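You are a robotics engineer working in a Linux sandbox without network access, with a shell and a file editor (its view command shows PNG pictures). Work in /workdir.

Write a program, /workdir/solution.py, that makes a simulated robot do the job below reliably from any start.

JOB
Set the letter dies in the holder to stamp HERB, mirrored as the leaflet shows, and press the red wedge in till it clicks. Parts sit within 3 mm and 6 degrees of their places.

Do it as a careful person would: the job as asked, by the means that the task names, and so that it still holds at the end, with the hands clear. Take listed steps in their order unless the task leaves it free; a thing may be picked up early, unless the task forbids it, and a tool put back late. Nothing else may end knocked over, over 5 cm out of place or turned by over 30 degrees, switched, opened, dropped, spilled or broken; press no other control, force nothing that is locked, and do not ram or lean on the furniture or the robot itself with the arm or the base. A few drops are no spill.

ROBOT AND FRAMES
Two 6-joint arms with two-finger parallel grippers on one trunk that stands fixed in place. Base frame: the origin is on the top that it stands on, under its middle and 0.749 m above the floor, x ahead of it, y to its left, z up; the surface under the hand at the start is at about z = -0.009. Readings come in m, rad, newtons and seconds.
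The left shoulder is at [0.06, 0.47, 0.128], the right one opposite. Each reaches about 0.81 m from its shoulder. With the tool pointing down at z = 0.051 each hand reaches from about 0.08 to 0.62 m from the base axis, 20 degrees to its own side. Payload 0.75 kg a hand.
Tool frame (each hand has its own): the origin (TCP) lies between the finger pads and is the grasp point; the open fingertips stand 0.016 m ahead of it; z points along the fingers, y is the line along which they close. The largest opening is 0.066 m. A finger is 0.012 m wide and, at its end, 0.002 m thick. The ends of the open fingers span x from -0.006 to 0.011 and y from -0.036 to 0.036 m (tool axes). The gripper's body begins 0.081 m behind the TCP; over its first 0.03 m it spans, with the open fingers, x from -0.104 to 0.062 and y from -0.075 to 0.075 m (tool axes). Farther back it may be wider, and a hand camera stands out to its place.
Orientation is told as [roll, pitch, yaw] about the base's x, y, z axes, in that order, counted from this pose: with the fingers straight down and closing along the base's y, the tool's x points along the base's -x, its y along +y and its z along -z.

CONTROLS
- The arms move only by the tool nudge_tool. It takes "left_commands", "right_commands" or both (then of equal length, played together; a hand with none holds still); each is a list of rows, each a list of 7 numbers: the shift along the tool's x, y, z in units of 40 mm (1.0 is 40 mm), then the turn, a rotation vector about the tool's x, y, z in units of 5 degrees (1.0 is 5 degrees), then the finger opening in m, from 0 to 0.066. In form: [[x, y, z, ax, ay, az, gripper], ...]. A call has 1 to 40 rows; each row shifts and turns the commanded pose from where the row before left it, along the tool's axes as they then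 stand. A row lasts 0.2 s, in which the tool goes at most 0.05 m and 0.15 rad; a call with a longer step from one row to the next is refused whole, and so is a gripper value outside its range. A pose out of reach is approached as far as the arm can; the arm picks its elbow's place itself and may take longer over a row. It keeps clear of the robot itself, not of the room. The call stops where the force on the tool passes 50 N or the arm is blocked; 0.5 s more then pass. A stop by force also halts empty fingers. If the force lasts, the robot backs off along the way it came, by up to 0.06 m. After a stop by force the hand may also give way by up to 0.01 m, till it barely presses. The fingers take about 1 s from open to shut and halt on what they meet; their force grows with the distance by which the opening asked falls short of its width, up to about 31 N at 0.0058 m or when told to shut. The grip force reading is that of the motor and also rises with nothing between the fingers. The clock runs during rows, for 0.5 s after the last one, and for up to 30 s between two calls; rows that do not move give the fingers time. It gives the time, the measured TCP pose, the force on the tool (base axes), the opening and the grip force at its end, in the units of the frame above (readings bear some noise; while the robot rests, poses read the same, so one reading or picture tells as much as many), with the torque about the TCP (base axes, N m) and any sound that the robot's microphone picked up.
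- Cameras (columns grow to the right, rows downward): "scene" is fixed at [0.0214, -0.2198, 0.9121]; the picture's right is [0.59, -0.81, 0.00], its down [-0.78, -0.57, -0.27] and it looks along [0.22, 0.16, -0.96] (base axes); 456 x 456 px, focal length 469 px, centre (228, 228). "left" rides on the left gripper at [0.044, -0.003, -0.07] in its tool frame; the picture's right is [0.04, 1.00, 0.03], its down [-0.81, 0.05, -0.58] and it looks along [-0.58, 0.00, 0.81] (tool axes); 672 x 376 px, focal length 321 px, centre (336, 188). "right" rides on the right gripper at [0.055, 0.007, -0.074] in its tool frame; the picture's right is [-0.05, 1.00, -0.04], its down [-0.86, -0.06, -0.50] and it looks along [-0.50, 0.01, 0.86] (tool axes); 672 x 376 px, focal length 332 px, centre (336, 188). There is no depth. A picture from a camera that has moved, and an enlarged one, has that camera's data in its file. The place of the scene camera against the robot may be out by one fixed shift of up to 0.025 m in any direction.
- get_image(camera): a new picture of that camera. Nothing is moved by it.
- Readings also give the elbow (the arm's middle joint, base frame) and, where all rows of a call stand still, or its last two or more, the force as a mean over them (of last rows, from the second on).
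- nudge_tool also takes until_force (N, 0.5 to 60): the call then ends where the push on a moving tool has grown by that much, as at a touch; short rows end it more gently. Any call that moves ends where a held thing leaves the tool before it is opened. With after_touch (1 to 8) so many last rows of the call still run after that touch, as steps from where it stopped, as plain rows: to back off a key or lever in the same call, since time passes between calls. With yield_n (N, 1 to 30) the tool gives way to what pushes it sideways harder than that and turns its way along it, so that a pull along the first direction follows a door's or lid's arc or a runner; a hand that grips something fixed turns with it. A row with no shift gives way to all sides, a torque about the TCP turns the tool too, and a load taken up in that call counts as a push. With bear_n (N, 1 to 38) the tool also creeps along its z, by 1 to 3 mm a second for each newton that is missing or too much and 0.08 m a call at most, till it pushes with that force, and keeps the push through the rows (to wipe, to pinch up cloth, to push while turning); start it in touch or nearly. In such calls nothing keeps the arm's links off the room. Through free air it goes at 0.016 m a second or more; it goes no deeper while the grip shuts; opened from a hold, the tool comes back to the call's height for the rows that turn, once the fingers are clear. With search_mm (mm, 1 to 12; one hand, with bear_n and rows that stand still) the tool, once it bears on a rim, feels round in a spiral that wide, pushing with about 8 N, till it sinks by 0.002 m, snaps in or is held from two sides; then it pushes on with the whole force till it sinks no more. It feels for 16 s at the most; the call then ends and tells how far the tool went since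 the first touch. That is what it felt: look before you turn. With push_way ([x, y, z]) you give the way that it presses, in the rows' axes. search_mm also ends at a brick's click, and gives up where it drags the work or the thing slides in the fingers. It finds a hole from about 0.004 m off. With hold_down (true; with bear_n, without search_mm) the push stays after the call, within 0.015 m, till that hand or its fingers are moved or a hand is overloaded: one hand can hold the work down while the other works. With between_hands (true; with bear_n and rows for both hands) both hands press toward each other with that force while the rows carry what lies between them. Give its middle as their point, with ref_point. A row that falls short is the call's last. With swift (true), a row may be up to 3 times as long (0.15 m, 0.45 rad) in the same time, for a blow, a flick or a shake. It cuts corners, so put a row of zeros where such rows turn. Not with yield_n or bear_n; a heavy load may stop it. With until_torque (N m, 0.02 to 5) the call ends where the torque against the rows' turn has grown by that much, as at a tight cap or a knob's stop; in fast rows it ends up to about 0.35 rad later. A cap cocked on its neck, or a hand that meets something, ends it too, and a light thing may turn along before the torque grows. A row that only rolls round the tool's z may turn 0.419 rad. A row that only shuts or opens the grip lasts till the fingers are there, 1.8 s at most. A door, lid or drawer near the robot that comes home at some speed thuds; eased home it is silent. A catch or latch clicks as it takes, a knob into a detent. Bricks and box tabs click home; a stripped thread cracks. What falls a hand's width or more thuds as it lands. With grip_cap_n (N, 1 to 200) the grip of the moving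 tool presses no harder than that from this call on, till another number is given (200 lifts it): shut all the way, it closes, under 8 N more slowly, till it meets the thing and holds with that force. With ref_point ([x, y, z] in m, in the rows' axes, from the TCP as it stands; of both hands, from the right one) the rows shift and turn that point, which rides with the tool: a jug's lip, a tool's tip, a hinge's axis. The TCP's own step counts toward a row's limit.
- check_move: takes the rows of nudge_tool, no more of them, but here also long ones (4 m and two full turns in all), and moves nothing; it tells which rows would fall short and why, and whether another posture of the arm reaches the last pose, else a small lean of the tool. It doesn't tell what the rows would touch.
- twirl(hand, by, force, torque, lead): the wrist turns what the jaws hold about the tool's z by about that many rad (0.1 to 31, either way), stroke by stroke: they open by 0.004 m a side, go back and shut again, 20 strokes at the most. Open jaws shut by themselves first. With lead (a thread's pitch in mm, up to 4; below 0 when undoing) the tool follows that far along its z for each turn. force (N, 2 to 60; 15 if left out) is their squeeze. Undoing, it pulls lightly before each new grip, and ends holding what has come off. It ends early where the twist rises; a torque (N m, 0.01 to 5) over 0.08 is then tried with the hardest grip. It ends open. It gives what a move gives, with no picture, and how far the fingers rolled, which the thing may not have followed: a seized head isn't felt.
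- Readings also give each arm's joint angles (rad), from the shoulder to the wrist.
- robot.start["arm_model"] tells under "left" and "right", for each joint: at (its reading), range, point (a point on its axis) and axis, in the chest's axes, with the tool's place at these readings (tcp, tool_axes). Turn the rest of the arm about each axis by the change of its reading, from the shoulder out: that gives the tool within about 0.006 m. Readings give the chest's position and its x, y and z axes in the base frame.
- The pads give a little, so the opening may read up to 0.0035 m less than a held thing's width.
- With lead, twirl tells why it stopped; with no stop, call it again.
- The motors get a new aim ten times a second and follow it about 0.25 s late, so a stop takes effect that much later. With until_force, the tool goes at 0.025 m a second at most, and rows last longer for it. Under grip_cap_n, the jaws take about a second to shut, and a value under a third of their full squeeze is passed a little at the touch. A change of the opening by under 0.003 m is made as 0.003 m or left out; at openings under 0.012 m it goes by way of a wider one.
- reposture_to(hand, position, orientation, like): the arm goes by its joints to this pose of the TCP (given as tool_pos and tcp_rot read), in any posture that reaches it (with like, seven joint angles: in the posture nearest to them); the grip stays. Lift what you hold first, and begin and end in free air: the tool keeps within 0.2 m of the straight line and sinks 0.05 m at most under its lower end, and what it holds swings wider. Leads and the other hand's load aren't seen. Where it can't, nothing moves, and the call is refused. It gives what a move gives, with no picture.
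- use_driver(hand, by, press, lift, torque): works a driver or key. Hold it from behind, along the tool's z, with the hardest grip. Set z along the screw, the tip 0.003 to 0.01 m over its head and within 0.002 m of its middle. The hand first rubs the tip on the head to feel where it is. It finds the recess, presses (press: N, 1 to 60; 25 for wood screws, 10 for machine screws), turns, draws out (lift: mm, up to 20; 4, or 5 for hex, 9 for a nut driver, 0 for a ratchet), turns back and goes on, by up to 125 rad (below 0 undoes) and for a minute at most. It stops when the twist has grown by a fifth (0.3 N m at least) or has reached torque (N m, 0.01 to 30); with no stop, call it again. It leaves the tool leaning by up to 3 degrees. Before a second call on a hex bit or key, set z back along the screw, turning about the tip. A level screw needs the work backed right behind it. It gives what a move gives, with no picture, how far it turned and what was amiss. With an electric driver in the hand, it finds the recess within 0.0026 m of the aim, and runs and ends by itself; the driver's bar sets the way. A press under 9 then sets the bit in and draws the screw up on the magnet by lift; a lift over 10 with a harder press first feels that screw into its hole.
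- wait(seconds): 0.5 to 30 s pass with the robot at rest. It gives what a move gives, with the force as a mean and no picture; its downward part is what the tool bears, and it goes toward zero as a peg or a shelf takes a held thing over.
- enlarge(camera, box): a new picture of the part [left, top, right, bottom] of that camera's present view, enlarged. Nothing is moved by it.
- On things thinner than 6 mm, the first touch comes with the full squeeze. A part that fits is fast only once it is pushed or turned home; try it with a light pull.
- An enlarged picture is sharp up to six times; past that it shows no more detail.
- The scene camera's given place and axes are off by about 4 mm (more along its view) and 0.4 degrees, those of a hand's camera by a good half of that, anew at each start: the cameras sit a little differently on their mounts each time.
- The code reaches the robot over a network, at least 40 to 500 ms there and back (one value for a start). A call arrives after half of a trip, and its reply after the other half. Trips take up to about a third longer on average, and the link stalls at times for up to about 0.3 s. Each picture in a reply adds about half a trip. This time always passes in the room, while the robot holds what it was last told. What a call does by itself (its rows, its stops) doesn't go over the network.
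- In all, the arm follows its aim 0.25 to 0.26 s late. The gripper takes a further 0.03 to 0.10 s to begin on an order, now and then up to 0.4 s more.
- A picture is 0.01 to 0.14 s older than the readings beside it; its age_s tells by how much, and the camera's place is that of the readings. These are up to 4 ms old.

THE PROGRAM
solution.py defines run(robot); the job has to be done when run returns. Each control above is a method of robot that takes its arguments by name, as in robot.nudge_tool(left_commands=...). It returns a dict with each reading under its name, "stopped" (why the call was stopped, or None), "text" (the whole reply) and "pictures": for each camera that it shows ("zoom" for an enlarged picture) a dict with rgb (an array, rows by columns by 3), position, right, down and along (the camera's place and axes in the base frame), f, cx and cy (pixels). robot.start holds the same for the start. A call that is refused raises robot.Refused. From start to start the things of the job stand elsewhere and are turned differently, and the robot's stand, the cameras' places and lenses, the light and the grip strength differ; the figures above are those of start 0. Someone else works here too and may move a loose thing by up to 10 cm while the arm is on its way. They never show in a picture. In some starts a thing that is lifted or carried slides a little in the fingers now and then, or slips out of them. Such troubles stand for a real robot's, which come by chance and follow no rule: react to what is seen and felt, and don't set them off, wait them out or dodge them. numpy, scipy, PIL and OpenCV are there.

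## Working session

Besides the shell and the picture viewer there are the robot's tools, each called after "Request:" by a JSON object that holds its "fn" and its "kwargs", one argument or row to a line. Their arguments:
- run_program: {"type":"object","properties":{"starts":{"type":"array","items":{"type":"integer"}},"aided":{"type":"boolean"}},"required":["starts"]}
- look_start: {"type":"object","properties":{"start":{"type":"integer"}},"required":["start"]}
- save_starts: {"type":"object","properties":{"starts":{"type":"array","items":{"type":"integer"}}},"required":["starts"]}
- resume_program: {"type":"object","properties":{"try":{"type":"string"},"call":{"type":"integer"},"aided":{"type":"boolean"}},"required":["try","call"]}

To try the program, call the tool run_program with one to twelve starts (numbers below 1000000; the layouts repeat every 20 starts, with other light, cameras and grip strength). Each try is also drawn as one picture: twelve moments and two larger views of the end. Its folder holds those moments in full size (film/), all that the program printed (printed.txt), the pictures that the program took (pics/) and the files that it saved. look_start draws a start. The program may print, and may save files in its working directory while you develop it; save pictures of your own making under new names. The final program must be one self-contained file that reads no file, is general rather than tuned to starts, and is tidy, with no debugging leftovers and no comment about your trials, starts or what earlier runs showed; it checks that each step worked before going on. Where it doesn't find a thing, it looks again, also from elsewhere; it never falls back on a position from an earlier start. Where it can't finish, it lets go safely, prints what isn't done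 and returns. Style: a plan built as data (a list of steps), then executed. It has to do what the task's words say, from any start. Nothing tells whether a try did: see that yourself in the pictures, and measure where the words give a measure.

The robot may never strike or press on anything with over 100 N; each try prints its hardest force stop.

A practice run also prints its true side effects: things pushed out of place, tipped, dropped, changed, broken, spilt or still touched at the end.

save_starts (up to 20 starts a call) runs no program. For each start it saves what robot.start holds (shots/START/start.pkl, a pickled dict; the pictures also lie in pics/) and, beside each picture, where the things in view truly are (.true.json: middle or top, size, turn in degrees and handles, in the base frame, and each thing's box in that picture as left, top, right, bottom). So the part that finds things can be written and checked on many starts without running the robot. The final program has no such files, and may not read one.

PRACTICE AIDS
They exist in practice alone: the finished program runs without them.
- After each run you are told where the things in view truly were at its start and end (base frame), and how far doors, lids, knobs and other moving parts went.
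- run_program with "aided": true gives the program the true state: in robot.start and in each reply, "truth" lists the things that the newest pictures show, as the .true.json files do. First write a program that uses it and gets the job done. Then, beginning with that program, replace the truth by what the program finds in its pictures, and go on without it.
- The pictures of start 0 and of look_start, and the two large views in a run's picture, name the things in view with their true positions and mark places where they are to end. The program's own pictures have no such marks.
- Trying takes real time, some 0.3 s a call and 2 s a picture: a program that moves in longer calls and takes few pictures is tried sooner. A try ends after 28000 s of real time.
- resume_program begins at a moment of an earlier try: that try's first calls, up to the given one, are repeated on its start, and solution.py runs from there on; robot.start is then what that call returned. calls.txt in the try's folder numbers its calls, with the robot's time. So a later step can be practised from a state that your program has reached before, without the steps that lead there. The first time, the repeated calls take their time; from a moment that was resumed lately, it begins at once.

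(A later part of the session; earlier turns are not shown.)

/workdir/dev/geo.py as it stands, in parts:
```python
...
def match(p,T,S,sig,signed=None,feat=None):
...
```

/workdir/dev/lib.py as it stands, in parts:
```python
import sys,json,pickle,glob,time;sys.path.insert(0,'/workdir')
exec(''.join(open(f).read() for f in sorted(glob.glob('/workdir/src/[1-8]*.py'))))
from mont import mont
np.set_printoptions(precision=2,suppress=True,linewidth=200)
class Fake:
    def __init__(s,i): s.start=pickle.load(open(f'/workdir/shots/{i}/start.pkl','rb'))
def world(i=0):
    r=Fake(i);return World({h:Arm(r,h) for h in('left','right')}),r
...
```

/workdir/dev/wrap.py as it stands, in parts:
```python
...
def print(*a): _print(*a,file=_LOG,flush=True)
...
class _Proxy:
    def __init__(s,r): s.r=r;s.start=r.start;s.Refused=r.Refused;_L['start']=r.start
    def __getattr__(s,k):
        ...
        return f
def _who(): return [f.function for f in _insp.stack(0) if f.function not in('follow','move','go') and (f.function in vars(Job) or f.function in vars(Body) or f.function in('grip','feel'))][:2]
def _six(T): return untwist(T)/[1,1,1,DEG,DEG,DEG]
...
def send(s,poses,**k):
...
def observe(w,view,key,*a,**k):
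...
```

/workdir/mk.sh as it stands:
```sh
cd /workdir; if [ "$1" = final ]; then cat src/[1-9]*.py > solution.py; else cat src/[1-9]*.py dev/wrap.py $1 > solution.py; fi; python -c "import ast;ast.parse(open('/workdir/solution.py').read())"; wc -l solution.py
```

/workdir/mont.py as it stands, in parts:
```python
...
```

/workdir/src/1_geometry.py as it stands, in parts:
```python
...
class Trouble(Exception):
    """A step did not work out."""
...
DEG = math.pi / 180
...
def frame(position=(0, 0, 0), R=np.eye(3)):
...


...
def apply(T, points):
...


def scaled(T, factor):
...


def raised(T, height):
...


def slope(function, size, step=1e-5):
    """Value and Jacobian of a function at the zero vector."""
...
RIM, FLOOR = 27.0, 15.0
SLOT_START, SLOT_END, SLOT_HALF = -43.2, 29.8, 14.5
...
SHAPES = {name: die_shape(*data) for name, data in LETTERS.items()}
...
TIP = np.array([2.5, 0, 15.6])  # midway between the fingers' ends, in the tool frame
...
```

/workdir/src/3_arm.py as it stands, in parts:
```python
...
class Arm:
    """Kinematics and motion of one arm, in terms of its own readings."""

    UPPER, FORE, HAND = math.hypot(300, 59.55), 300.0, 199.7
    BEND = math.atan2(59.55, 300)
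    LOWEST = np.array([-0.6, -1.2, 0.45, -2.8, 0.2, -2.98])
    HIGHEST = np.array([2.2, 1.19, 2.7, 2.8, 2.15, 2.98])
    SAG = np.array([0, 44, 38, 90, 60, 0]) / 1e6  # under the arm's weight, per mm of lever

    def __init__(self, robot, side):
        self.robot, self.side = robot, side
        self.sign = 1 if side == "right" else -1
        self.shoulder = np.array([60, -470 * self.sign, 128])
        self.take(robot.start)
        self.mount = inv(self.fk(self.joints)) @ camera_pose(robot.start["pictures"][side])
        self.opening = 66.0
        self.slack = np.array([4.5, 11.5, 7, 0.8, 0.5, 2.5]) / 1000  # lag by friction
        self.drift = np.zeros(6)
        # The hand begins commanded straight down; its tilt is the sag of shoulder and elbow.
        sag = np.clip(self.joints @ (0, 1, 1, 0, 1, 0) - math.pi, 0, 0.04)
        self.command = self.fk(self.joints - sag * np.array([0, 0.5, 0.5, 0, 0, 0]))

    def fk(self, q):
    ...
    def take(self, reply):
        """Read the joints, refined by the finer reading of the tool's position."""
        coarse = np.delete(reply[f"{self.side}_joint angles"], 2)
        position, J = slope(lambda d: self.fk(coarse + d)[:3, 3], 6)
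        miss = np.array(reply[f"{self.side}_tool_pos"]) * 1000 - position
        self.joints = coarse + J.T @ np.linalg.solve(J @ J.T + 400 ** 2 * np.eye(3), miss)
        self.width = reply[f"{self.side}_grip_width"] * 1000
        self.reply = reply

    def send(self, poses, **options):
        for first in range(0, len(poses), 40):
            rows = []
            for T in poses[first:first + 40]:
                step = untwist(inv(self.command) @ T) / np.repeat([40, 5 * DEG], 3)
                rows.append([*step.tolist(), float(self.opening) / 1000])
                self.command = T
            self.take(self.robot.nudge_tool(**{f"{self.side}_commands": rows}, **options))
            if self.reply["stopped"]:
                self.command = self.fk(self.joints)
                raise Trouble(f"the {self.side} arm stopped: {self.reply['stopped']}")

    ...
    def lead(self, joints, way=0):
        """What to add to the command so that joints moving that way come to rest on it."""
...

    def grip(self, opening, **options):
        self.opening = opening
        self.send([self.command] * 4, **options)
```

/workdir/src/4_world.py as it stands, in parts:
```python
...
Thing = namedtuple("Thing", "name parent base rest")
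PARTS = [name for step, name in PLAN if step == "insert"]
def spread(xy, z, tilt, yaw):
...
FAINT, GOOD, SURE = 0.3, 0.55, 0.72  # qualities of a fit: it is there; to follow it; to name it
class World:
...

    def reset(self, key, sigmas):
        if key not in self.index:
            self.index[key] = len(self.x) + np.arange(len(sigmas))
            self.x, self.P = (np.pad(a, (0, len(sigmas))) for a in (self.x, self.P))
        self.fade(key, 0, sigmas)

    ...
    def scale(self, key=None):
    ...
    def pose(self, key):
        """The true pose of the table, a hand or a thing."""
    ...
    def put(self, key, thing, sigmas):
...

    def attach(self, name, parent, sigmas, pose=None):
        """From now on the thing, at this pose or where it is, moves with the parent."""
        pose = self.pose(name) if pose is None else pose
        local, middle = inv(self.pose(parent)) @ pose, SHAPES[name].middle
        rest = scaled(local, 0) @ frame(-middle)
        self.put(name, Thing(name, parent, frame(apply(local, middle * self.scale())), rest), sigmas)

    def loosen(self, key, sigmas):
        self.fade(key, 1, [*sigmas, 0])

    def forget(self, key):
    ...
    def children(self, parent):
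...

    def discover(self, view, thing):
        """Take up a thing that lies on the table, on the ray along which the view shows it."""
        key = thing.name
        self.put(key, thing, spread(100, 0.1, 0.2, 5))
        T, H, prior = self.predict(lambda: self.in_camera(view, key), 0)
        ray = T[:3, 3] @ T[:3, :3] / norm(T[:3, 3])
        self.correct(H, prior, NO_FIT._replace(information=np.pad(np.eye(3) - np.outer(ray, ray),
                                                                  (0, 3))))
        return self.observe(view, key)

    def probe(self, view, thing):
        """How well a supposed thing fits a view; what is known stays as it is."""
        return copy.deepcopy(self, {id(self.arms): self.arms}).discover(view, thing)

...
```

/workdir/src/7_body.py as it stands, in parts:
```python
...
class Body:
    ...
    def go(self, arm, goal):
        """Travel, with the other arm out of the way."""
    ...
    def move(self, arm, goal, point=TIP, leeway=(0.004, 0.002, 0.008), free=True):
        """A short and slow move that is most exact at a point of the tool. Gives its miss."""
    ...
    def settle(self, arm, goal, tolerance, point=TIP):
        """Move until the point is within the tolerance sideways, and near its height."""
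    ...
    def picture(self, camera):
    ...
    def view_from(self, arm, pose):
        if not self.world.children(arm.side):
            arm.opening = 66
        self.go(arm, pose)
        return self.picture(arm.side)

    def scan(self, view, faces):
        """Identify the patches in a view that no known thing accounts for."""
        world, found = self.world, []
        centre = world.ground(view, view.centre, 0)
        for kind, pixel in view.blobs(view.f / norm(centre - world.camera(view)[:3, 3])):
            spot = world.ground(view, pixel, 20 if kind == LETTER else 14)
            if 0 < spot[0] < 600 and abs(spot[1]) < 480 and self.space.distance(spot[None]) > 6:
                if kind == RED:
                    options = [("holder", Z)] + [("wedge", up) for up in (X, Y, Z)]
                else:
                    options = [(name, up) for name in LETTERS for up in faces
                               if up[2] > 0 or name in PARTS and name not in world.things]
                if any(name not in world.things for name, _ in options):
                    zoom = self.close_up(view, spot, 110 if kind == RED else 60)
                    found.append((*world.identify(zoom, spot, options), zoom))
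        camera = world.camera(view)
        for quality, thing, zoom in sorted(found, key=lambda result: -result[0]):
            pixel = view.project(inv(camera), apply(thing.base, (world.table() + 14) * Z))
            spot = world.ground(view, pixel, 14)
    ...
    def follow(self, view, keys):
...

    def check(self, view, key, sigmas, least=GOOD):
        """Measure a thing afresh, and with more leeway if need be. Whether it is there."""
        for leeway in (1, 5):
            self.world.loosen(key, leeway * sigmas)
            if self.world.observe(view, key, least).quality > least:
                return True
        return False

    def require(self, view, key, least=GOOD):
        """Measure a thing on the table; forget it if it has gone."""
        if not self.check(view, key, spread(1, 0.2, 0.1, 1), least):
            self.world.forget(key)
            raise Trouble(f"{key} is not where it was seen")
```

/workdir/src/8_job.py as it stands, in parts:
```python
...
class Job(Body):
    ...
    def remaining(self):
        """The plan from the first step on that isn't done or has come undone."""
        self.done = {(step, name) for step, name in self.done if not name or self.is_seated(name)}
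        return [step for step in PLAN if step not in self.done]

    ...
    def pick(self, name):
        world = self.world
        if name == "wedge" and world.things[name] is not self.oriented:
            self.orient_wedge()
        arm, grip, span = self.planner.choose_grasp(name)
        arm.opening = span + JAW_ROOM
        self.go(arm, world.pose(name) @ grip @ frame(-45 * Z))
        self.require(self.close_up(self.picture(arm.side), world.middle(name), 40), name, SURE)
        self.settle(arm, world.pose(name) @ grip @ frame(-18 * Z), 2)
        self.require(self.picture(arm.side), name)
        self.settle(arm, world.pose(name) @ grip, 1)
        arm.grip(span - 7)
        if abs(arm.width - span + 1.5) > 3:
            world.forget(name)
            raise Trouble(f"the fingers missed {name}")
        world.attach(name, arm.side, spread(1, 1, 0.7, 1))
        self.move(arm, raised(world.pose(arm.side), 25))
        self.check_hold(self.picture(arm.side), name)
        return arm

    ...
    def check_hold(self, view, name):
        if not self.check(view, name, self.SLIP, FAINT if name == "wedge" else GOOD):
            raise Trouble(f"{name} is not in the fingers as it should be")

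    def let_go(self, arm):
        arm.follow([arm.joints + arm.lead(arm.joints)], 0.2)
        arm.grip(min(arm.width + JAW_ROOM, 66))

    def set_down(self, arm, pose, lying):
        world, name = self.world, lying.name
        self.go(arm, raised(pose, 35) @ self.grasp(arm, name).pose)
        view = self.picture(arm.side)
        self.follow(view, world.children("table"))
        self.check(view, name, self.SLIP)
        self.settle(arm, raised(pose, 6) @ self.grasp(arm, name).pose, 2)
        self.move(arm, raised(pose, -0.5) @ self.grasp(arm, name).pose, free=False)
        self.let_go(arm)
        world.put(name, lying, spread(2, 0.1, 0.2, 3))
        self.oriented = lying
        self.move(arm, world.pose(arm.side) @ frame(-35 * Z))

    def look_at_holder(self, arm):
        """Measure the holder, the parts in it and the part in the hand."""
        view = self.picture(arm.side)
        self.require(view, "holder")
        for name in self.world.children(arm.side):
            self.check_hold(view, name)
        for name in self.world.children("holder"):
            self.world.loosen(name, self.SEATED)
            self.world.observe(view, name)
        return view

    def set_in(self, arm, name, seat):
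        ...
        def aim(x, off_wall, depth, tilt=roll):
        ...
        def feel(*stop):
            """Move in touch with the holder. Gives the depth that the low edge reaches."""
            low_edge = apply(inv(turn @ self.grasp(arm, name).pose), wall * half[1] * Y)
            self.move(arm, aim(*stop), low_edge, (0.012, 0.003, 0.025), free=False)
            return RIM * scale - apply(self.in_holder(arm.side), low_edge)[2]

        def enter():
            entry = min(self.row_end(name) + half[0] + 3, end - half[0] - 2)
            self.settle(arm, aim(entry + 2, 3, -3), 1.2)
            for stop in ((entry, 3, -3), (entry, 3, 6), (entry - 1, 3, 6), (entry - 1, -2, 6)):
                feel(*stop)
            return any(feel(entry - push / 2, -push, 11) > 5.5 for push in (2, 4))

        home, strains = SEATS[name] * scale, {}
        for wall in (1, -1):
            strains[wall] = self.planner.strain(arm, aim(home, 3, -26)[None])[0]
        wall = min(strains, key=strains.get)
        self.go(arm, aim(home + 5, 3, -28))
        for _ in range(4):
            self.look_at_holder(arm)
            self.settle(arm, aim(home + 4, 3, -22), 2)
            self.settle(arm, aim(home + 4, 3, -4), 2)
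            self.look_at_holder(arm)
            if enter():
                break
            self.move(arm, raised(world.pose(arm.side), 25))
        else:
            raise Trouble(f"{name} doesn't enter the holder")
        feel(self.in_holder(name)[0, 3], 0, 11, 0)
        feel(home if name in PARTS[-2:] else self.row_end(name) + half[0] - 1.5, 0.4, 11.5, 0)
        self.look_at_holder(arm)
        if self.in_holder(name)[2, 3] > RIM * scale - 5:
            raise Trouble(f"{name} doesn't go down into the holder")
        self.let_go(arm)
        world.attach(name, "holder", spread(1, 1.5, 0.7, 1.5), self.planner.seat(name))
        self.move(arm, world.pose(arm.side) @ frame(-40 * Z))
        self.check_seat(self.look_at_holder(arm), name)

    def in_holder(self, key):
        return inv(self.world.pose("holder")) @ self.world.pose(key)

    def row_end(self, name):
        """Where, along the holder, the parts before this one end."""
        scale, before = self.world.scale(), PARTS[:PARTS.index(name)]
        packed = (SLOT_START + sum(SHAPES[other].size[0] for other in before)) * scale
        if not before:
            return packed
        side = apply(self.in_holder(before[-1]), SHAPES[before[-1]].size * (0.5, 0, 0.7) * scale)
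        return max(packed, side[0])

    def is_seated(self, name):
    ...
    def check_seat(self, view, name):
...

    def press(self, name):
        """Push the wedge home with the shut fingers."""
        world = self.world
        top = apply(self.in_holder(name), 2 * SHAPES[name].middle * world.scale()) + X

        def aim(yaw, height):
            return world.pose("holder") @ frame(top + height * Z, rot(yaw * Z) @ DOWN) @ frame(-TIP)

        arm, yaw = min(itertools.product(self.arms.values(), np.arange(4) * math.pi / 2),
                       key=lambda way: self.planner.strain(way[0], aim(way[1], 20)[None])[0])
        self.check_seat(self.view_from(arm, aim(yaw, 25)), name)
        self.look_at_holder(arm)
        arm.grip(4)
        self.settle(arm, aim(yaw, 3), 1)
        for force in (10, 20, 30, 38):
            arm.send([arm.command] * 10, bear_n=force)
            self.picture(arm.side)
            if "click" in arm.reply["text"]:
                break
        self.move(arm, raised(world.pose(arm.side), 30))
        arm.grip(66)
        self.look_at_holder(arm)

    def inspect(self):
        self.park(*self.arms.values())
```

View /workdir/pics/a.png

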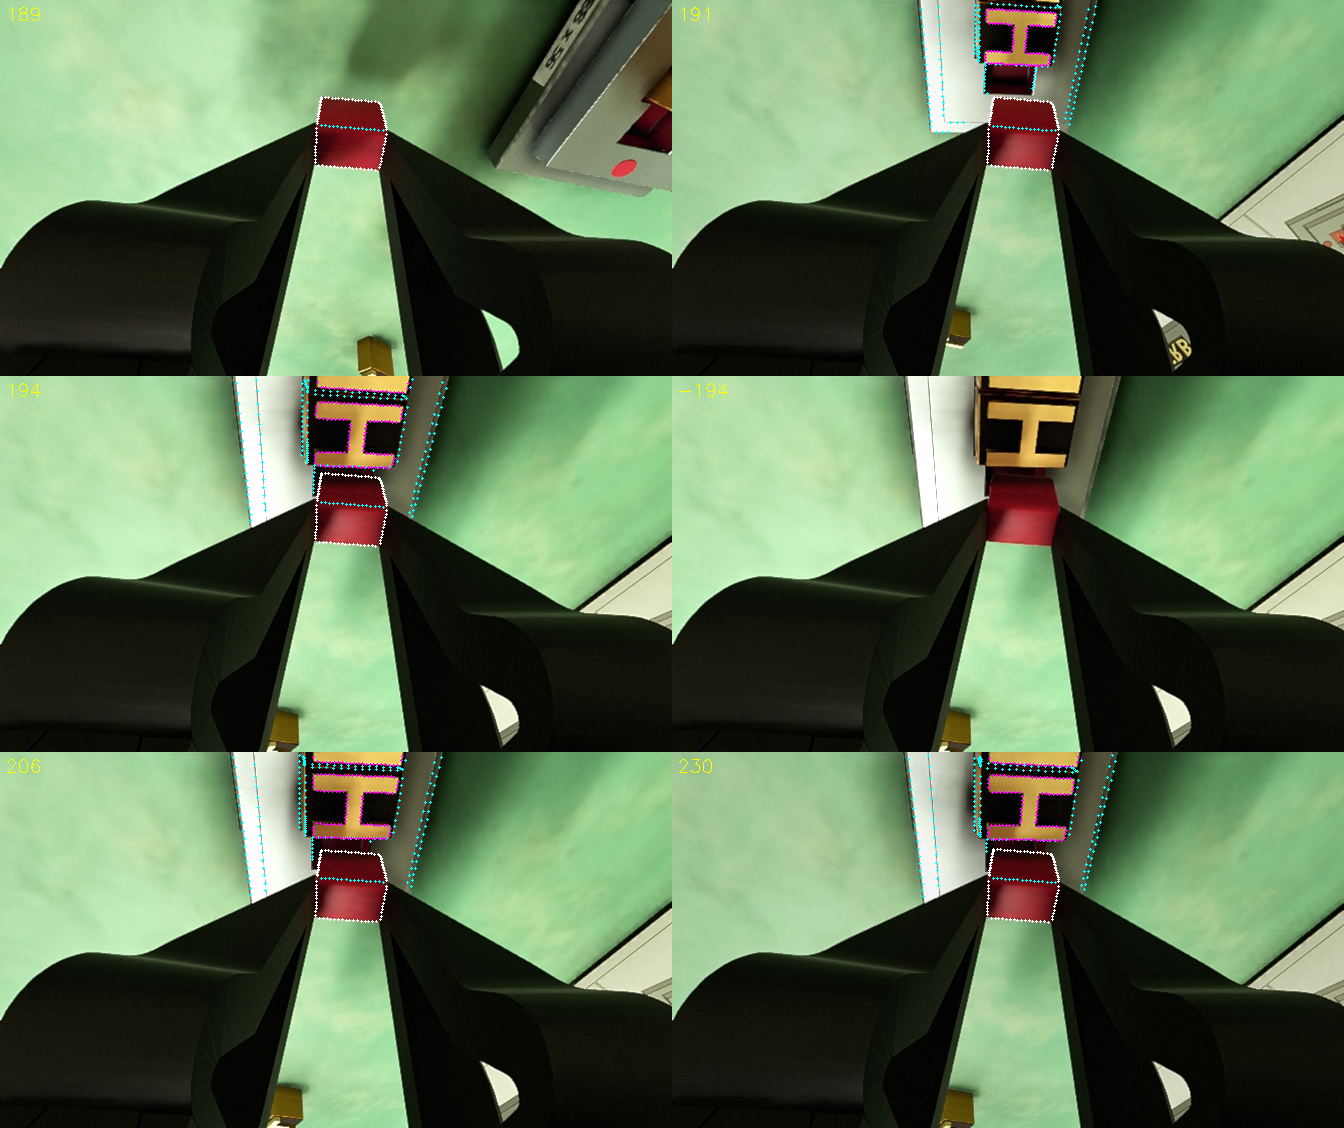

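```bash
cd /workdir && cat > dev/ed.py <<'EOF'
def sub(p,*pairs):
    import glob
    p=glob.glob(f'/workdir/src/{p}_*')[0] if len(str(p))==1 else p
    s=open(p).read()
    for a,b in zip(pairs[::2],pairs[1::2]):
        if isinstance(a,tuple):
            i=s.index(a[0]);j=s.index(a[1],i) if a[1] else len(s);s=s[:i]+b+s[j:]
        else:
            assert s.count(a)==1,(s.count(a),a);s=s.replace(a,b)
    open(p,'w').write(s)
EOF
python - <<'EOF'
exec(open('/workdir/dev/ed.py').read())
sub(4,'''    def discover(self, view, thing):''','''    def track(self, view, key, sigmas, least=GOOD):
        """Observe a thing that may have been shifted by about the sigmas. Whether it is there."""
        self.loosen(key, sigmas / 20)
        still, shifted = self.copy(), self.copy()
        shifted.loosen(key, sigmas)
        quality = still.observe(view, key).quality
        if shifted.observe(view, key).quality > max(quality + 0.12, least):
            self.loosen(key, sigmas)
        elif self.things[key].parent in self.arms:
            return quality > least
        return self.observe(view, key, least).quality > least

    def discover(self, view, thing):''',
'''        return copy.deepcopy(self, {id(self.arms): self.arms}).discover(view, thing)''','''        return self.copy().discover(view, thing)''',
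'''    def reset(self, key, sigmas):''','''    def copy(self):
        return copy.deepcopy(self, {id(self.arms): self.arms})

    def reset(self, key, sigmas):''',
('    def attach(','    def loosen'),'''    def attach(self, name, side):
        """From now on the thing moves with a hand."""
        local, middle = inv(self.pose(side)) @ self.pose(name), SHAPES[name].middle
        base, rest = frame(apply(local, middle * self.scale())), scaled(local, 0) @ frame(-middle)
        self.put(name, Thing(name, side, base, rest), spread(1, 1, 0.7, 1))

''')
sub(7,('    def check(self',None),'''    def require(self, view, key, least=GOOD):
        """Measure a thing that isn't held; forget it if it has gone."""
        if not self.world.track(view, key, spread(5, 0.5, 0.2, 5), least):
            self.world.forget(key)
            raise Trouble(f"{key} is not where it should be")


''')
sub(3,'''per mm of lever
''','''per mm of lever
    GIVE = np.array([0, 4.3, 4.3, 0, 0, 0]) / 1e6  # under a push, per N and mm of lever
''','''        self.take(robot.start)
''','''        self.heard = ""
        self.take(robot.start)
''','''        self.reply = reply
''','''        self.heard += str(reply.get("heard", ""))
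        self.reply = reply
''','''    def grip(self, opening, **options):
        self.opening = opening
        self.send([self.command] * 4, **options)
''','''    def bear(self, joints, force):
        """Push straight down with the fingertips from a posture in which they touch."""
        lever = slope(lambda d: apply(self.fk(joints + d), TIP), 6)[1][2]
        self.follow([joints + self.lead(joints) - self.GIVE * lever * force], 0.1)

    def grip(self, opening):
        self.opening = opening
        self.send([self.command] * 4)
''','def send(self, poses, **options):','def send(self, poses):',''': rows}, **options))''',''': rows}))''')
sub(8,('    SLIP =','    def __init__'),'''    SLIP = np.array([3, 0.3, 3, DEG, 10 * DEG, DEG])  # of a held part, in the tool's axes

''','''if not name or self.is_seated(name)}''','''
                     if name in [None, *self.world.children("holder")]}''',
'''        world.attach(name, arm.side, spread(1, 1, 0.7, 1))
        self.move(arm, raised(world.pose(arm.side), 25))
        self.check_hold(self.picture(arm.side), name)
''','''        world.attach(name, arm.side)
        self.move(arm, raised(world.pose(arm.side), 25))
        view = self.picture(arm.side)
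        world.observe(view, name)
        self.check_hold(view, name)
''','if not self.check(view, name, self.SLIP, F','if not self.world.track(view, name, self.SLIP, F',
'self.check(view, name, self.SLIP)','world.track(view, name, self.SLIP)',
'arm.follow([arm.joints + arm.lead(arm.joints)], 0.2)','arm.bear(arm.joints, 0)',
'''            self.world.loosen(name, self.SEATED)
            self.world.observe(view, name)
''','''            self.world.track(view, name, spread(1.5, 0, 0, 1))
''',('        def enter():','        home, strains'),'''        def enter():
            entry = min(self.row_end(name) + half[0] + 3, end - half[0] - 1.5)
            self.settle(arm, aim(entry + 2, 2.5, -3), 1.2)
            feel(entry, 2.5, -3)
            depth = feel(entry, 2.5, 4.5)
            if depth < 1.5:
                feel(entry - 2, 3, depth)
                depth = feel(entry - 2, 3, 6)
            for push, lift in ((2, 0), (4, 0.7), (7, 0.7)):
                feel(entry - push / 3, -push, depth - lift)
                depth = feel(entry - push / 3, -push, 10)
                if depth > 5.5:
                    return True
            return False

''','(0.012, 0.003, 0.025), free=False)','(0.012, 0.0008, 0.04), free=False)',
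('        feel(self.in_holder(name)[0, 3], 0, 11, 0)','        self.look_at_holder(arm)\n        if self.in_h'),'''        feel(self.in_holder(name)[0, 3], 0, 11, 0)
        packed = self.packed_end(name) + half[0]
        for x in [home] if name in PARTS[-2:] else [packed - 1.5, packed - 4]:
            feel(x, 0.4, 11, 0)
            if self.in_holder(name)[0, 3] < packed + 1:
                break
''',('        world.attach(name, "holder"','    def in_holder'),'''        world.put(name, Thing(name, "holder", frame(home * X), frame(FLOOR * Z)),
                  spread(1, 1.5 if name == "wedge" else 0.1, 0.2, 1.5))
        self.move(arm, world.pose(arm.side) @ frame(-40 * Z))
        self.require(self.look_at_holder(arm), name, FAINT if name == "wedge" else GOOD)

''',('    def row_end','    def press'),'''    def packed_end(self, name):
        """Where, along the holder, the parts before this one end when they are packed tight."""
        widths = [SHAPES[other].size[0] for other in PARTS[:PARTS.index(name)]]
        return (SLOT_START + sum(widths)) * self.world.scale()

    def row_end(self, name):
        """Where the parts before this one end as they stand."""
        sides = [self.in_holder(other)[0, 3] + SHAPES[other].size[0] * self.world.scale() / 2
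                 for other in PARTS[:PARTS.index(name)]]
        return max([self.packed_end(name), *sides])

''',('        self.check_seat(self.view_from','    def inspect'),'''        arm.opening = 66
        self.go(arm, aim(yaw, 25))
        self.require(self.look_at_holder(arm), name, FAINT)
        arm.grip(4)
        self.settle(arm, aim(yaw, 3), 1)
        self.move(arm, aim(yaw, -2), leeway=(0.012, 0, 0.04), free=False)
        touch = arm.joints
        for force in (6, 12, 18, 24, 30, 35, 40, 44):
            arm.bear(touch, force)
            if self.clicked() or norm(arm.reply[f"{arm.side}_ft_force"]) > 44:
                break
        arm.bear(touch, 0)
        self.move(arm, raised(world.pose(arm.side), 30))
        arm.grip(66)
        self.require(self.look_at_holder(arm), name, FAINT)
        if not self.clicked():
            raise Trouble("the wedge didn't click")

    def clicked(self):
        return any(sound in arm.heard for sound in ("snap", "click") for arm in self.arms.values())

''')
sub('/workdir/dev/wrap.py',"in('grip','feel')","in('grip','feel','bear')")
EOF
sed -i 's/[ \t]*$//' src/*.py; sh mk.sh
cat > dev/sum.py <<'EOF'
import sys,glob,re,pickle,numpy as np
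exec(open('/workdir/dev/lib.py').read())
np.set_printoptions(precision=1,floatmode='fixed')
for d in sorted(glob.glob(f'/workdir/runs/{sys.argv[1]}_*'),key=lambda d:int(d.split('start')[1])):
    try: t=open(d+'/log.txt').read()
    except FileNotFoundError: print(d,'no log');continue
    feels=[(re.match(r".*?'(\w+)'",b).group(1)[0],b.split('>> ')[0].count('feel<')) for b in t.split('>> set_in')[1:]]
    print(d.split('/')[-1],'picks',t.count('>> pick'),'feels',' '.join(f'{a}{b}' for a,b in feels),'bears',len(re.findall('bear<press',t))-1,re.findall(r'heard: ([\w ,]+)',t),re.findall(r'cpu \d+ scale [\d.]+',t))
    for l in t.split('\n'):
        if l.startswith(('Trouble','Not done','Traceback')) or 'Error' in l: print('    ',l[:200])
EOF
```

```text
1511 solution.py
```

Request:
{"fn": "run_program", "kwargs": {
  "starts": [5,2,0,3,6,8],
  "aided": true
}}

```text
start 5: the program ran to its end; ended at 410 s after 206 calls; force stops 0; side effects: none; picture: runs/014_start5/film.png
truly, at the start (base frame, m): letter b die middle [0.323, 0.08, 0.011], turned 152.0 degrees; letter r die middle [0.303, -0.16, 0.011], turned -59.0 degrees; letter e die middle [0.246, -0.115, 0.011], turned 54.0 degrees; letter h die middle [0.115, -0.116, 0.011], turned -79.0 degrees; locking wedge middle [0.391, -0.155, 0.004], turned 115.0 degrees; die holder middle [0.24, 0.054, 0.011], turned -67.0 degrees; leaflet middle [0.569, -0.002, 0.12], turned -90.0 degrees; letter s die middle [0.276, 0.209, 0.011], turned 88.0 degrees; letter l die middle [0.32, -0.213, 0.011], turned -99.0 degrees; letter a die middle [0.204, 0.186, 0.011], turned -91.0 degrees; herb soap bar middle [0.399, 0.411, 0.015], turned -21.0 degrees
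truly, at the end (base frame, m): letter b die middle [0.226, 0.088, 0.027], turned -67.0 degrees; letter r die middle [0.233, 0.07, 0.027], turned -67.0 degrees; letter e die middle [0.241, 0.054, 0.027], turned -67.0 degrees; letter h die middle [0.247, 0.036, 0.027], turned -67.0 degrees; locking wedge middle [0.255, 0.019, 0.026], turned -67.0 degrees; herb soap bar middle [0.399, 0.411, 0.015], turned -21.0 degrees; letter l die middle [0.32, -0.213, 0.011], turned -99.0 degrees; letter s die middle [0.276, 0.209, 0.011], turned 88.0 degrees; letter a die middle [0.204, 0.186, 0.011], turned -91.0 degrees

start 2: the program ran to its end; ended at 624 s after 328 calls; force stops 0; side effects: none; picture: runs/014_start2/film.png
truly, at the start (base frame, m): letter b die middle [0.279, 0.038, 0.004], turned 26.0 degrees; letter r die middle [0.274, -0.253, 0.004], turned 34.0 degrees; letter e die middle [0.108, -0.107, 0.004], turned 38.0 degrees; letter h die middle [0.177, -0.261, 0.004], turned 17.0 degrees; locking wedge middle [0.204, -0.363, -0.003], turned -9.0 degrees; letter l die middle [0.173, -0.317, 0.004], turned -88.0 degrees; herb soap bar middle [0.477, 0.186, 0.008], turned -49.0 degrees; leaflet middle [0.541, -0.213, 0.123], turned -87.0 degrees; die holder middle [0.316, -0.116, 0.003], turned -120.0 degrees
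truly, at the end (base frame, m): letter b die middle [0.336, -0.088, 0.018], turned -116.0 degrees; letter r die middle [0.329, -0.103, 0.018], turned -116.0 degrees; letter e die middle [0.321, -0.118, 0.018], turned -116.0 degrees; letter h die middle [0.314, -0.134, 0.018], turned 64.0 degrees; locking wedge middle [0.306, -0.149, 0.017], turned -115.0 degrees; letter l die middle [0.173, -0.317, 0.004], turned -88.0 degrees; leaflet middle [0.541, -0.213, 0.123], turned -87.0 degrees; herb soap bar middle [0.477, 0.186, 0.008], turned -49.0 degrees; die holder middle [0.322, -0.117, 0.003], turned -116.0 degrees; letter a die middle [0.266, 0.099, 0.004], turned -93.0 degrees

start 0: the program ran to its end; ended at 493 s after 243 calls; force stops 0; side effects: none; picture: runs/014_start0/film.png
truly, at the start (base frame, m): letter b die middle [0.391, -0.002, 0.004], turned 110.0 degrees; letter r die middle [0.343, -0.083, 0.004], turned -47.0 degrees; letter e die middle [0.17, -0.24, 0.004], turned 66.0 degrees; letter h die middle [0.282, 0.045, 0.004], turned 161.0 degrees; locking wedge middle [0.365, -0.189, -0.002], turned -29.0 degrees; letter s die middle [0.374, 0.114, 0.006], turned 35.0 degrees; letter a die middle [0.24, 0.08, 0.005], turned -71.0 degrees; die holder middle [0.272, -0.072, 0.004], turned -89.0 degrees; letter l die middle [0.278, -0.303, 0.005], turned -108.0 degrees; leaflet middle [0.583, -0.142, 0.13], turned -97.0 degrees; herb soap bar middle [0.468, 0.234, 0.008], turned -91.0 degrees
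truly, at the end (base frame, m): letter b die middle [0.272, -0.038, 0.018], turned -89.0 degrees; letter r die middle [0.273, -0.054, 0.018], turned -89.0 degrees; letter e die middle [0.273, -0.071, 0.018], turned -89.0 degrees; letter h die middle [0.273, -0.088, 0.018], turned 91.0 degrees; locking wedge middle [0.274, -0.105, 0.017], turned -89.0 degrees; letter l die middle [0.278, -0.303, 0.005], turned -108.0 degrees; herb soap bar middle [0.468, 0.234, 0.008], turned -91.0 degrees; letter s die middle [0.374, 0.114, 0.006], turned 35.0 degrees

start 3: the program ran to its end; ended at 428 s after 245 calls; force stops 0; side effects: none; picture: runs/014_start3/film.png
truly, at the start (base frame, m): letter b die middle [0.23, -0.141, 0.007], turned -151.0 degrees; letter r die middle [0.166, 0.123, 0.007], turned 57.0 degrees; letter e die middle [0.283, -0.133, 0.007], turned 101.0 degrees; letter h die middle [0.136, -0.047, 0.007], turned 32.0 degrees; locking wedge middle [0.2, 0.023, 0.0], turned 13.0 degrees; die holder middle [0.31, 0.001, 0.007], turned -82.0 degrees; leaflet middle [0.487, -0.057, 0.128], turned -85.0 degrees; letter a die middle [0.228, 0.216, 0.008], turned -93.0 degrees; letter s die middle [0.278, 0.257, 0.007], turned 102.0 degrees; letter l die middle [0.238, -0.292, 0.006], turned -131.0 degrees; herb soap bar middle [0.411, 0.385, 0.012], turned -15.0 degrees
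truly, at the end (base frame, m): letter b die middle [0.303, 0.048, 0.023], turned -81.0 degrees; letter r die middle [0.305, 0.029, 0.023], turned -81.0 degrees; letter e die middle [0.308, 0.012, 0.023], turned -81.0 degrees; letter h die middle [0.311, -0.006, 0.023], turned 99.0 degrees; locking wedge middle [0.314, -0.025, 0.021], turned 98.0 degrees; letter l die middle [0.238, -0.292, 0.006], turned -131.0 degrees; letter s die middle [0.278, 0.257, 0.007], turned 102.0 degrees; letter a die middle [0.228, 0.216, 0.008], turned -93.0 degrees

start 6: the program ran to its end; ended at 382 s after 194 calls; force stops 0; side effects: none; picture: runs/014_start6/film.png
truly, at the start (base frame, m): letter b die middle [0.347, -0.069, 0.008], turned 47.0 degrees; letter r die middle [0.322, 0.015, 0.008], turned -137.0 degrees; letter e die middle [0.181, 0.118, 0.008], turned -175.0 degrees; letter h die middle [0.375, 0.067, 0.008], turned 141.0 degrees; locking wedge middle [0.306, -0.245, 0.0], turned 177.0 degrees; letter s die middle [0.318, 0.233, 0.006], turned 108.0 degrees; letter l die middle [0.228, -0.263, 0.007], turned -69.0 degrees; letter a die middle [0.19, 0.208, 0.006], turned -51.0 degrees; leaflet middle [0.533, 0.041, 0.133], turned -75.0 degrees; die holder middle [0.251, -0.013, 0.007], turned -79.0 degrees; herb soap bar middle [0.352, 0.314, 0.012], turned -40.0 degrees
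truly, at the end (base frame, m): letter b die middle [0.245, 0.022, 0.023], turned -79.0 degrees; letter r die middle [0.248, 0.004, 0.023], turned -79.0 degrees; letter e die middle [0.252, -0.014, 0.023], turned -79.0 degrees; letter h die middle [0.255, -0.032, 0.023], turned 101.0 degrees; locking wedge middle [0.259, -0.051, 0.022], turned -79.0 degrees; letter l die middle [0.228, -0.263, 0.007], turned -69.0 degrees; letter s die middle [0.318, 0.233, 0.006], turned 108.0 degrees; letter a die middle [0.19, 0.208, 0.006], turned -51.0 degrees

start 8: the program ran to its end; ended at 412 s after 215 calls; force stops 0; side effects: none; picture: runs/014_start8/film.png
truly, at the start (base frame, m): letter b die middle [0.186, 0.057, 0.011], turned 121.0 degrees; letter r die middle [0.082, -0.244, 0.011], turned 41.0 degrees; letter e die middle [0.339, -0.104, 0.011], turned 18.0 degrees; letter h die middle [0.157, -0.115, 0.011], turned 52.0 degrees; locking wedge middle [0.235, 0.057, 0.004], turned 75.0 degrees; letter s die middle [0.32, 0.049, 0.012], turned 70.0 degrees; die holder middle [0.254, -0.121, 0.011], turned -90.0 degrees; letter a die middle [0.251, 0.173, 0.011], turned -42.0 degrees; leaflet middle [0.504, -0.259, 0.13], turned -103.0 degrees; letter l die middle [0.223, -0.323, 0.011], turned -136.0 degrees; herb soap bar middle [0.442, 0.201, 0.015], turned -81.0 degrees
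truly, at the end (base frame, m): letter b die middle [0.255, -0.086, 0.026], turned -90.0 degrees; letter r die middle [0.255, -0.103, 0.026], turned -90.0 degrees; letter e die middle [0.254, -0.12, 0.026], turned -90.0 degrees; letter h die middle [0.254, -0.137, 0.026], turned 90.0 degrees; locking wedge middle [0.255, -0.154, 0.024], turned -89.0 degrees; letter l die middle [0.223, -0.323, 0.011], turned -136.0 degrees; leaflet middle [0.504, -0.259, 0.13], turned -103.0 degrees; letter a die middle [0.251, 0.173, 0.011], turned -42.0 degrees; herb soap bar middle [0.442, 0.201, 0.015], turned -81.0 degrees; die holder middle [0.255, -0.119, 0.011], turned -89.0 degrees
```

```bash
cd /workdir; python dev/sum.py 014
```

```text
014_start0 picks 8 feels B6 R6 E0 E0 E6 H6 w6 bears 4 ['snap'] ['cpu 31 scale 0.933']
     Trouble: E is not in the fingers as it should be
     Trouble: E is not in the fingers as it should be
     Trouble: wedge is not where it should be
014_start2 picks 9 feels B7 R6 E6 H6 w40 w6 bears 1 ['snap'] ['cpu 42 scale 0.956']
     Trouble: E is not where it should be
     Trouble: wedge doesn't enter the holder
014_start3 picks 7 feels B6 R6 E6 H6 w20 bears 1 ['snap'] ['cpu 32 scale 1.014']
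     Trouble: E is not where it should be
014_start5 picks 6 feels B6 R8 E7 H8 w6 bears 3 ['snap'] ['cpu 29 scale 1.041']
014_start6 picks 5 feels B8 R6 E7 H6 w6 bears 3 ['snap'] ['cpu 25 scale 1.029']
014_start8 picks 7 feels B6 R6 E6 H6 w6 bears 4 ['snap'] ['cpu 28 scale 0.951']
     Trouble: R is not where it should be
```

```bash
cd /workdir && grep -B7 "TROUBLE in set_in" runs/014_start0/log.txt | cut -c1-170; for s in 0 2 3 8; do grep -B3 -A12 "TROUBLE in \(pick\|orient\)" runs/014_start$s/log.txt | grep "fit\|ident\|TROUBLE in pick" | cut -c1-120; done; sed -n "/set_in \['wedge/,/TROUBLE/p" runs/014_start2/log.txt | grep -v "fit . [BRE]" | cut -c1-150 | head -48
```

```text
88 r grip<pick 4 F [1.0 0.9 4.7] w25.6   [ 170.8 -238.3    4.7] 
89 r pick<insert 8 F [ 0.3 -0.8 -5.4] w25.6  ('E',) [ 164.5 -104.1   13.7    0.8    0.1  155.0]  TRUE mid[ 165.8 -103.9   13.6] 155.0 1
   90 fit r E 0.81 [-0.1 -1.1  0.5 -0.2  0.1 -0.3] rel[ 165.0 -103.2   14.1    0.5   -0.1  154.7] TRUE mid[ 165.8 -103.9   13.6] 155.0 1
  = choose_target seat [272.7 -73.6   4.9] up[-0.0  0.0  1.0]
>> set_in ['E']
91 r travel<set_in 33 F [0.1 0.9 1.7] w25.6  ('E',) [ 3.8 -3.5 42.5 -6.1  0.1  0.4]  TRUE mid[ 3.6 -2.1 42.6] 0.0 6
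   92 fit r holder 0.87 [-0.3 -0.5  0.3  0.3  0.0  0.0] 
!! TROUBLE in set_in E is not in the fingers as it should be
--
114 r grip<pick 4 F [-1.2 -0.9 -0.6] w25.6   [ 119.3 -102.6    6.2] 
115 r pick<insert 8 F [ 0.0  1.4 -5.6] w25.6  ('E',) [  28.3 -154.7   11.1    0.0   -0.4 -179.9]  TRUE mid[  28.9 -154.6    9.6] -180.0 0
   116 fit r E 0.91 [ 0.0 -0.2 -0.4 -0.1  0.0 -0.1] rel[  28.3 -154.5   10.7    0.0   -0.3 -180.0] TRUE mid[  28.9 -154.6    9.6] -180.0 0
  = choose_target seat [273.5 -73.8   4.6] up[-0.0  0.0  1.0]
>> set_in ['E']
117 r travel<set_in 35 F [0.6 0.7 1.8] w25.6  ('E',) [ 5.9 -3.1 41.3 -6.2  0.3  0.7]  TRUE mid[ 5.6 -2.1 40.6] 0.0 6
   118 fit r holder 0.81 [-0.3 -0.6  0.5  0.1  0.0  0.2] 
!! TROUBLE in set_in E is not in the fingers as it should be
   188 fit r wedge -0.13 [ 1.1  2.1  2.9 -0.2  0.2 -0.3] 
!! TROUBLE in pick wedge is not where it should be
   193 fit s holder 0.79 [-0.3  0.2 -0.6 -0.0 -0.0  0.0] 
   193 fit s L 0.73 [-0.1  0.5 -1.9  0.0  0.1 -0.0] 
   193 fit s S 0.68 [ 1.0  0.1 -2.2  0.0 -0.0  0.3] 
   193 fit s A 0.54 [-0.3  0.3 -1.7  0.0 -0.0  0.1] 
   88 fit r E -0.57 [ 0.2  0.1  0.0  0.0 -0.0  0.0] 
!! TROUBLE in pick E is not where it should be
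   94 fit s holder 0.76 [-0.1 -1.1  0.7 -0.0 -0.0  0.0] 
   94 fit s wedge 0.85 [-0.4  0.0 -0.1  0.5 -0.0 -0.0] 
   94 fit s H 0.63 [-0.2  0.1 -0.4 -0.0  0.1  0.2] 
   94 fit s S 0.13 [ 1.9 -0.0 -3.0  0.0 -0.0 -0.3] 
   85 fit r E -0.34 [-2.9 -2.3  0.2 -0.4  0.5  0.2] 
!! TROUBLE in pick E is not where it should be
   90 fit s holder 0.77 [-0.0 -0.5 -0.1  0.0 -0.0  0.1] 
   90 fit s H 0.82 [ 0.0  0.3 -0.2 -0.0  0.0 -0.2] 
   90 fit s wedge 0.86 [-0.5 -0.3 -0.2  0.5 -0.1  0.0] 
   90 fit s A 0.80 [-0.1 -0.2 -0.1 -0.0  0.0  0.1] 
   58 fit r R -0.43 [-0.6  0.7  0.1  0.1  0.1 -0.0] 
!! TROUBLE in pick R is not where it should be
   64 fit s holder 0.70 [ 0.3  0.1 -1.4  0.1  0.1  0.1] 
   64 fit s L 0.67 [-0.1  0.1 -0.4  0.0  0.0 -0.2] 
   64 fit s H 0.69 [ 0.1  0.0 -0.4 -0.1 -0.1  0.1] 
   64 fit s wedge 0.85 [-0.4  0.4  0.1  0.3  0.0 -0.1] 
>> set_in ['wedge']
205 l travel<set_in 24 F [-3.1  2.9  1.6] w18.0  ('wedge',) [ 6.0  0.8 41.7  8.7 -0.0 -0.3]  TRUE mid[10.4 -1.3 44.9] 179.0 8
   206 fit l holder 0.89 [-3.6 -0.1 -3.7  0.1  0.6  0.1] 
   206 fit l wedge 0.73 [-0.6  0.9  0.9  0.5  2.3  0.1] rel[ 9.6 -0.1 46.7  8.1 -3.0 -0.5] TRUE mid[10.4 -1.3 44.9] 179.0 8
   206 fit l H 0.89 [-0.2  0.1 -0.8  0.1  0.1  0.4] rel[-0.5 -0.3  0.0  0.0 -0.1 -0.2] TRUE mid[-0.4  0.2  0.2] -180.0 0
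207 l settle<set_in 6 F [ 6.1 -9.4  0.9] w18.0  ('wedge',) [ 4.7  2.1 36.4  8.5 -0.1 -0.1]  TRUE mid[ 5.8  0.7 34.9] -180.0 9
208 l settle<set_in 7 F [ 2.2 -2.4  3.1] w18.0  ('wedge',) [ 3.5  1.7 18.4  8.8 -0.1  0.2]  TRUE mid[ 4.9  0.2 15.9] -180.0 9
   209 fit l holder 0.88 [ 0.5 -0.0  0.4 -0.1 -0.2 -0.1] 
   209 fit l H 0.94 [-0.1  0.1 -0.5 -0.0 -0.0 -0.2] rel[-0.6 -0.3 -0.0  0.0 -0.1 -0.3] TRUE mid[-0.4  0.2  0.2] -180.0 0
210 l settle<set_in 3 F [-1.8  2.3  2.4] w18.0  ('wedge',) [ 1.1  1.4 14.9  8.6  0.2  0.1]  TRUE mid[ 2.7  0.0 13.9] -180.0 9
211 l feel<set_in 5 F [ 0.1 -3.9 -3.4] w18.0  ('wedge',) [-0.3  0.9 15.2  8.6  0.9  0.1]  TRUE mid[ 0.5 -0.1 13.9] -180.0 9
212 l feel<set_in 6 F [-6.2  8.8  6.0] w18.0  ('wedge',) [ 0.7  2.4 15.2  9.0  0.6  0.2]  TRUE mid[ 2.2  0.9 13.9] -180.0 10
213 l feel<set_in 6 F [ 2.8 -5.9 -3.3] w18.0  ('wedge',) [-1.4  1.8 15.7  8.7  1.6  0.4]  TRUE mid[-0.0  0.8 14.9] -179.0 10
214 l feel<set_in 6 F [-8.8 10.5  7.2] w18.0  ('wedge',) [ 0.7  2.3 15.7  8.6 -0.3 -0.1]  TRUE mid[ 2.2  0.9 14.9] -180.0 9
215 l feel<set_in 6 F [ 10.2 -16.2  -3.5] w18.0  ('wedge',) [-2.2 -2.0 14.5  8.3 -0.1  0.2]  TRUE mid[-1.1 -3.3 12.9] -180.0 9
216 l feel<set_in 6 F [-6.8  9.7  8.7] w18.0  ('wedge',) [ 1.0 -1.5 13.5  8.7 -0.7  0.0]  TRUE mid[ 2.0 -2.7 12.9] -180.0 9
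217 l feel<set_in 8 F [  8.6 -14.0  -3.6] w18.0  ('wedge',) [-2.0 -2.5 14.8  8.5  0.2 -0.0]  TRUE mid[-0.6 -4.2 13.9] -180.0 9
218 l feel<set_in 6 F [-4.9  7.8  8.6] w18.0  ('wedge',) [-1.7 -1.1 14.6  8.8 -0.1  0.2]  TRUE mid[-1.1 -3.3 13.9] -180.0 9
219 l feel<set_in 8 F [  7.8 -13.5  -2.8] w18.0  ('wedge',) [-2.0 -8.1 14.7  8.5 -0.1  0.0]  TRUE mid[-1.2 -9.2 13.9] -180.0 9
220 l feel<set_in 6 F [-7.1 12.4  9.2] w18.0  ('wedge',) [-1.6 -7.0 14.8  8.8 -0.1  0.2]  TRUE mid[ -0.7 -10.0  13.9] -180.0 9
221 l set_in<insert 12 F [-0.6  1.0 -5.9] w18.0  ('wedge',) [-2.1 -7.2 36.3  8.6  0.2  0.4]  TRUE mid[ -1.6 -10.5  34.9] -179.0 9
   222 fit l holder 0.90 [ 0.3  0.8  0.1  0.1 -0.1  0.4] 
   222 fit l H 0.88 [-0.5 -0.1  0.0 -0.0 -0.2  0.1] rel[-0.8 -0.3 -0.0  0.0 -0.1 -0.3] TRUE mid[-0.7 -1.2  0.2] -180.0 0
223 l settle<set_in 7 F [-8.7 15.1 -0.4] w18.0  ('wedge',) [ 4.1  2.8 37.2  8.7 -0.1 -0.1]  TRUE mid[ 4.4  1.0 35.9] -179.0 9
224 l settle<set_in 7 F [ 0.8 -2.9  3.7] w18.0  ('wedge',) [ 4.6  2.0 16.8  8.4 -0.1 -0.3]  TRUE mid[ 4.9  0.2 15.9] -180.0 9
   225 fit l holder 0.86 [ 0.2  0.5 -0.3 -0.1 -0.0 -0.1] 
   225 fit l H 0.93 [-0.3  0.1 -0.6 -0.0 -0.1  0.3] rel[-0.9 -0.4 -0.1  0.0 -0.1 -0.1] TRUE mid[-0.7 -1.2  0.2] -180.0 0
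226 l settle<set_in 5 F [  8.3 -13.2  -2.5] w18.0  ('wedge',) [ 1.2  1.8 14.8  8.2  0.2  0.0]  TRUE mid[ 2.2  0.9 13.9] -179.0 9
227 l feel<set_in 3 F [-0.1 -0.4 -4.6] w18.0  ('wedge',) [-1.1  1.4 15.6  8.3  0.8  0.1]  TRUE mid[ 0.4 -0.1 14.9] -179.0 9
228 l feel<set_in 7 F [-4.2  9.8  4.5] w18.0  ('wedge',) [ 0.7  3.6 15.9  9.1  0.1  0.1]  TRUE mid[ 1.7  1.8 14.9] -179.0 9
229 l feel<set_in 7 F [  9.3 -13.4  -3.5] w18.0  ('wedge',) [-1.8  4.6 18.2  9.4  0.9  0.4]  TRUE mid[-0.2  3.0 16.9] -179.0 10
230 l feel<set_in 6 F [-4.9  7.6  7.0] w18.0  ('wedge',) [-1.8  4.3 16.5  9.3  0.8  0.5]  TRUE mid[-1.1  2.5 14.9] -179.0 10
231 l feel<set_in 8 F [  8.3 -11.2  -3.3] w18.0  ('wedge',) [-1.8 -0.6 17.8  8.5  0.9 -0.2]  TRUE mid[-0.8 -2.0 16.9] -179.0 9
232 l feel<set_in 8 F [ 5.5 -3.9 10.6] w18.0  ('wedge',) [ 0.4  0.1 14.8  9.1 -1.0  0.5]  TRUE mid[-1.8 -3.6 13.9] 179.0 9
233 l feel<set_in 9 F [-0.1 -0.8 -6.0] w18.0  ('wedge',) [ 0.4 -7.4 14.9  8.2 -0.4 -0.4]  TRUE mid[ -0.9 -10.6  13.9] 179.0 8
234 l feel<set_in 8 F [-2.0  3.6  8.3] w18.0  ('wedge',) [ 1.2 -3.3 14.9  9.1 -0.4  0.4]  TRUE mid[-0.8 -7.6 13.9] 179.0 9
235 l feel<set_in 9 F [-0.5 -3.7 -4.9] w18.0  ('wedge',) [ -0.1 -10.6  15.6   8.3   1.2  -0.1]  TRUE mid[ -1.5 -14.8  13.9] 179.0 9
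236 l feel<set_in 8 F [-7.0 12.5  8.9] w18.0  ('wedge',) [ 0.6 -7.2 14.6  8.6 -0.7 -0.2]  TRUE mid[ -0.7 -12.1  13.9] 178.0 9
237 l set_in<insert 12 F [-0.5  1.3 -5.9] w18.0  ('wedge',) [ 0.7 -5.8 39.3  8.8 -0.7 -0.0]  TRUE mid[ -1.3 -11.8  37.9] 178.0 9
   238 fit l holder 0.84 [ 2.2  3.2 -0.1 -0.0 -0.0  2.3] 
   238 fit l H 0.77 [-0.3  0.1 -0.5  0.2  0.0 -0.1] rel[-1.1 -0.3 -0.1  0.1 -0.1 -0.2] TRUE mid[-0.8  0.1  0.2] 179.0 0
239 l settle<set_in 8 F [-8.5 14.3 -0.2] w18.0  ('wedge',) [ 6.2  2.3 36.2  8.8 -0.3 -0.2]  TRUE mid[ 6.6  1.2 34.9] -180.0 9
240 l settle<set_in 3 F [-2.5  4.6 -1.8] w18.0  ('wedge',) [ 3.5  2.1 33.8  8.6  0.6  0.0]  TRUE mid[ 4.4  1.2 32.9] -180.0 9
241 l settle<set_in 7 F [ 0.6 -2.7  3.0] w18.0  ('wedge',) [ 2.7  0.5 15.9  8.6  0.6  0.1]  TRUE mid[ 3.1 -0.6 14.9] -180.0 9
242 l settle<set_in 4 F [-5.7  8.4  1.2] w18.0  ('wedge',) [ 4.2  3.1 15.6  8.8  0.2  0.5]  TRUE mid[ 5.3  1.7 14.9] -180.0 9
   243 fit l holder 0.86 [ 0.2 -0.3 -0.1 -0.2 -0.1 -0.1] 
   243 fit l H 0.93 [-0.1 -0.0 -0.1  0.1 -0.0  0.0] rel[-1.1 -0.3 -0.1  0.1 -0.1 -0.1] TRUE mid[-0.8  0.1  0.2] -180.0 0
244 l settle<set_in 4 F [  7.6 -16.1  -2.2] w18.0  ('wedge',) [ 1.3  0.6 14.1  8.6  0.1 -0.0]  TRUE mid[ 2.2 -1.1 12.9] -180.0 9
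```

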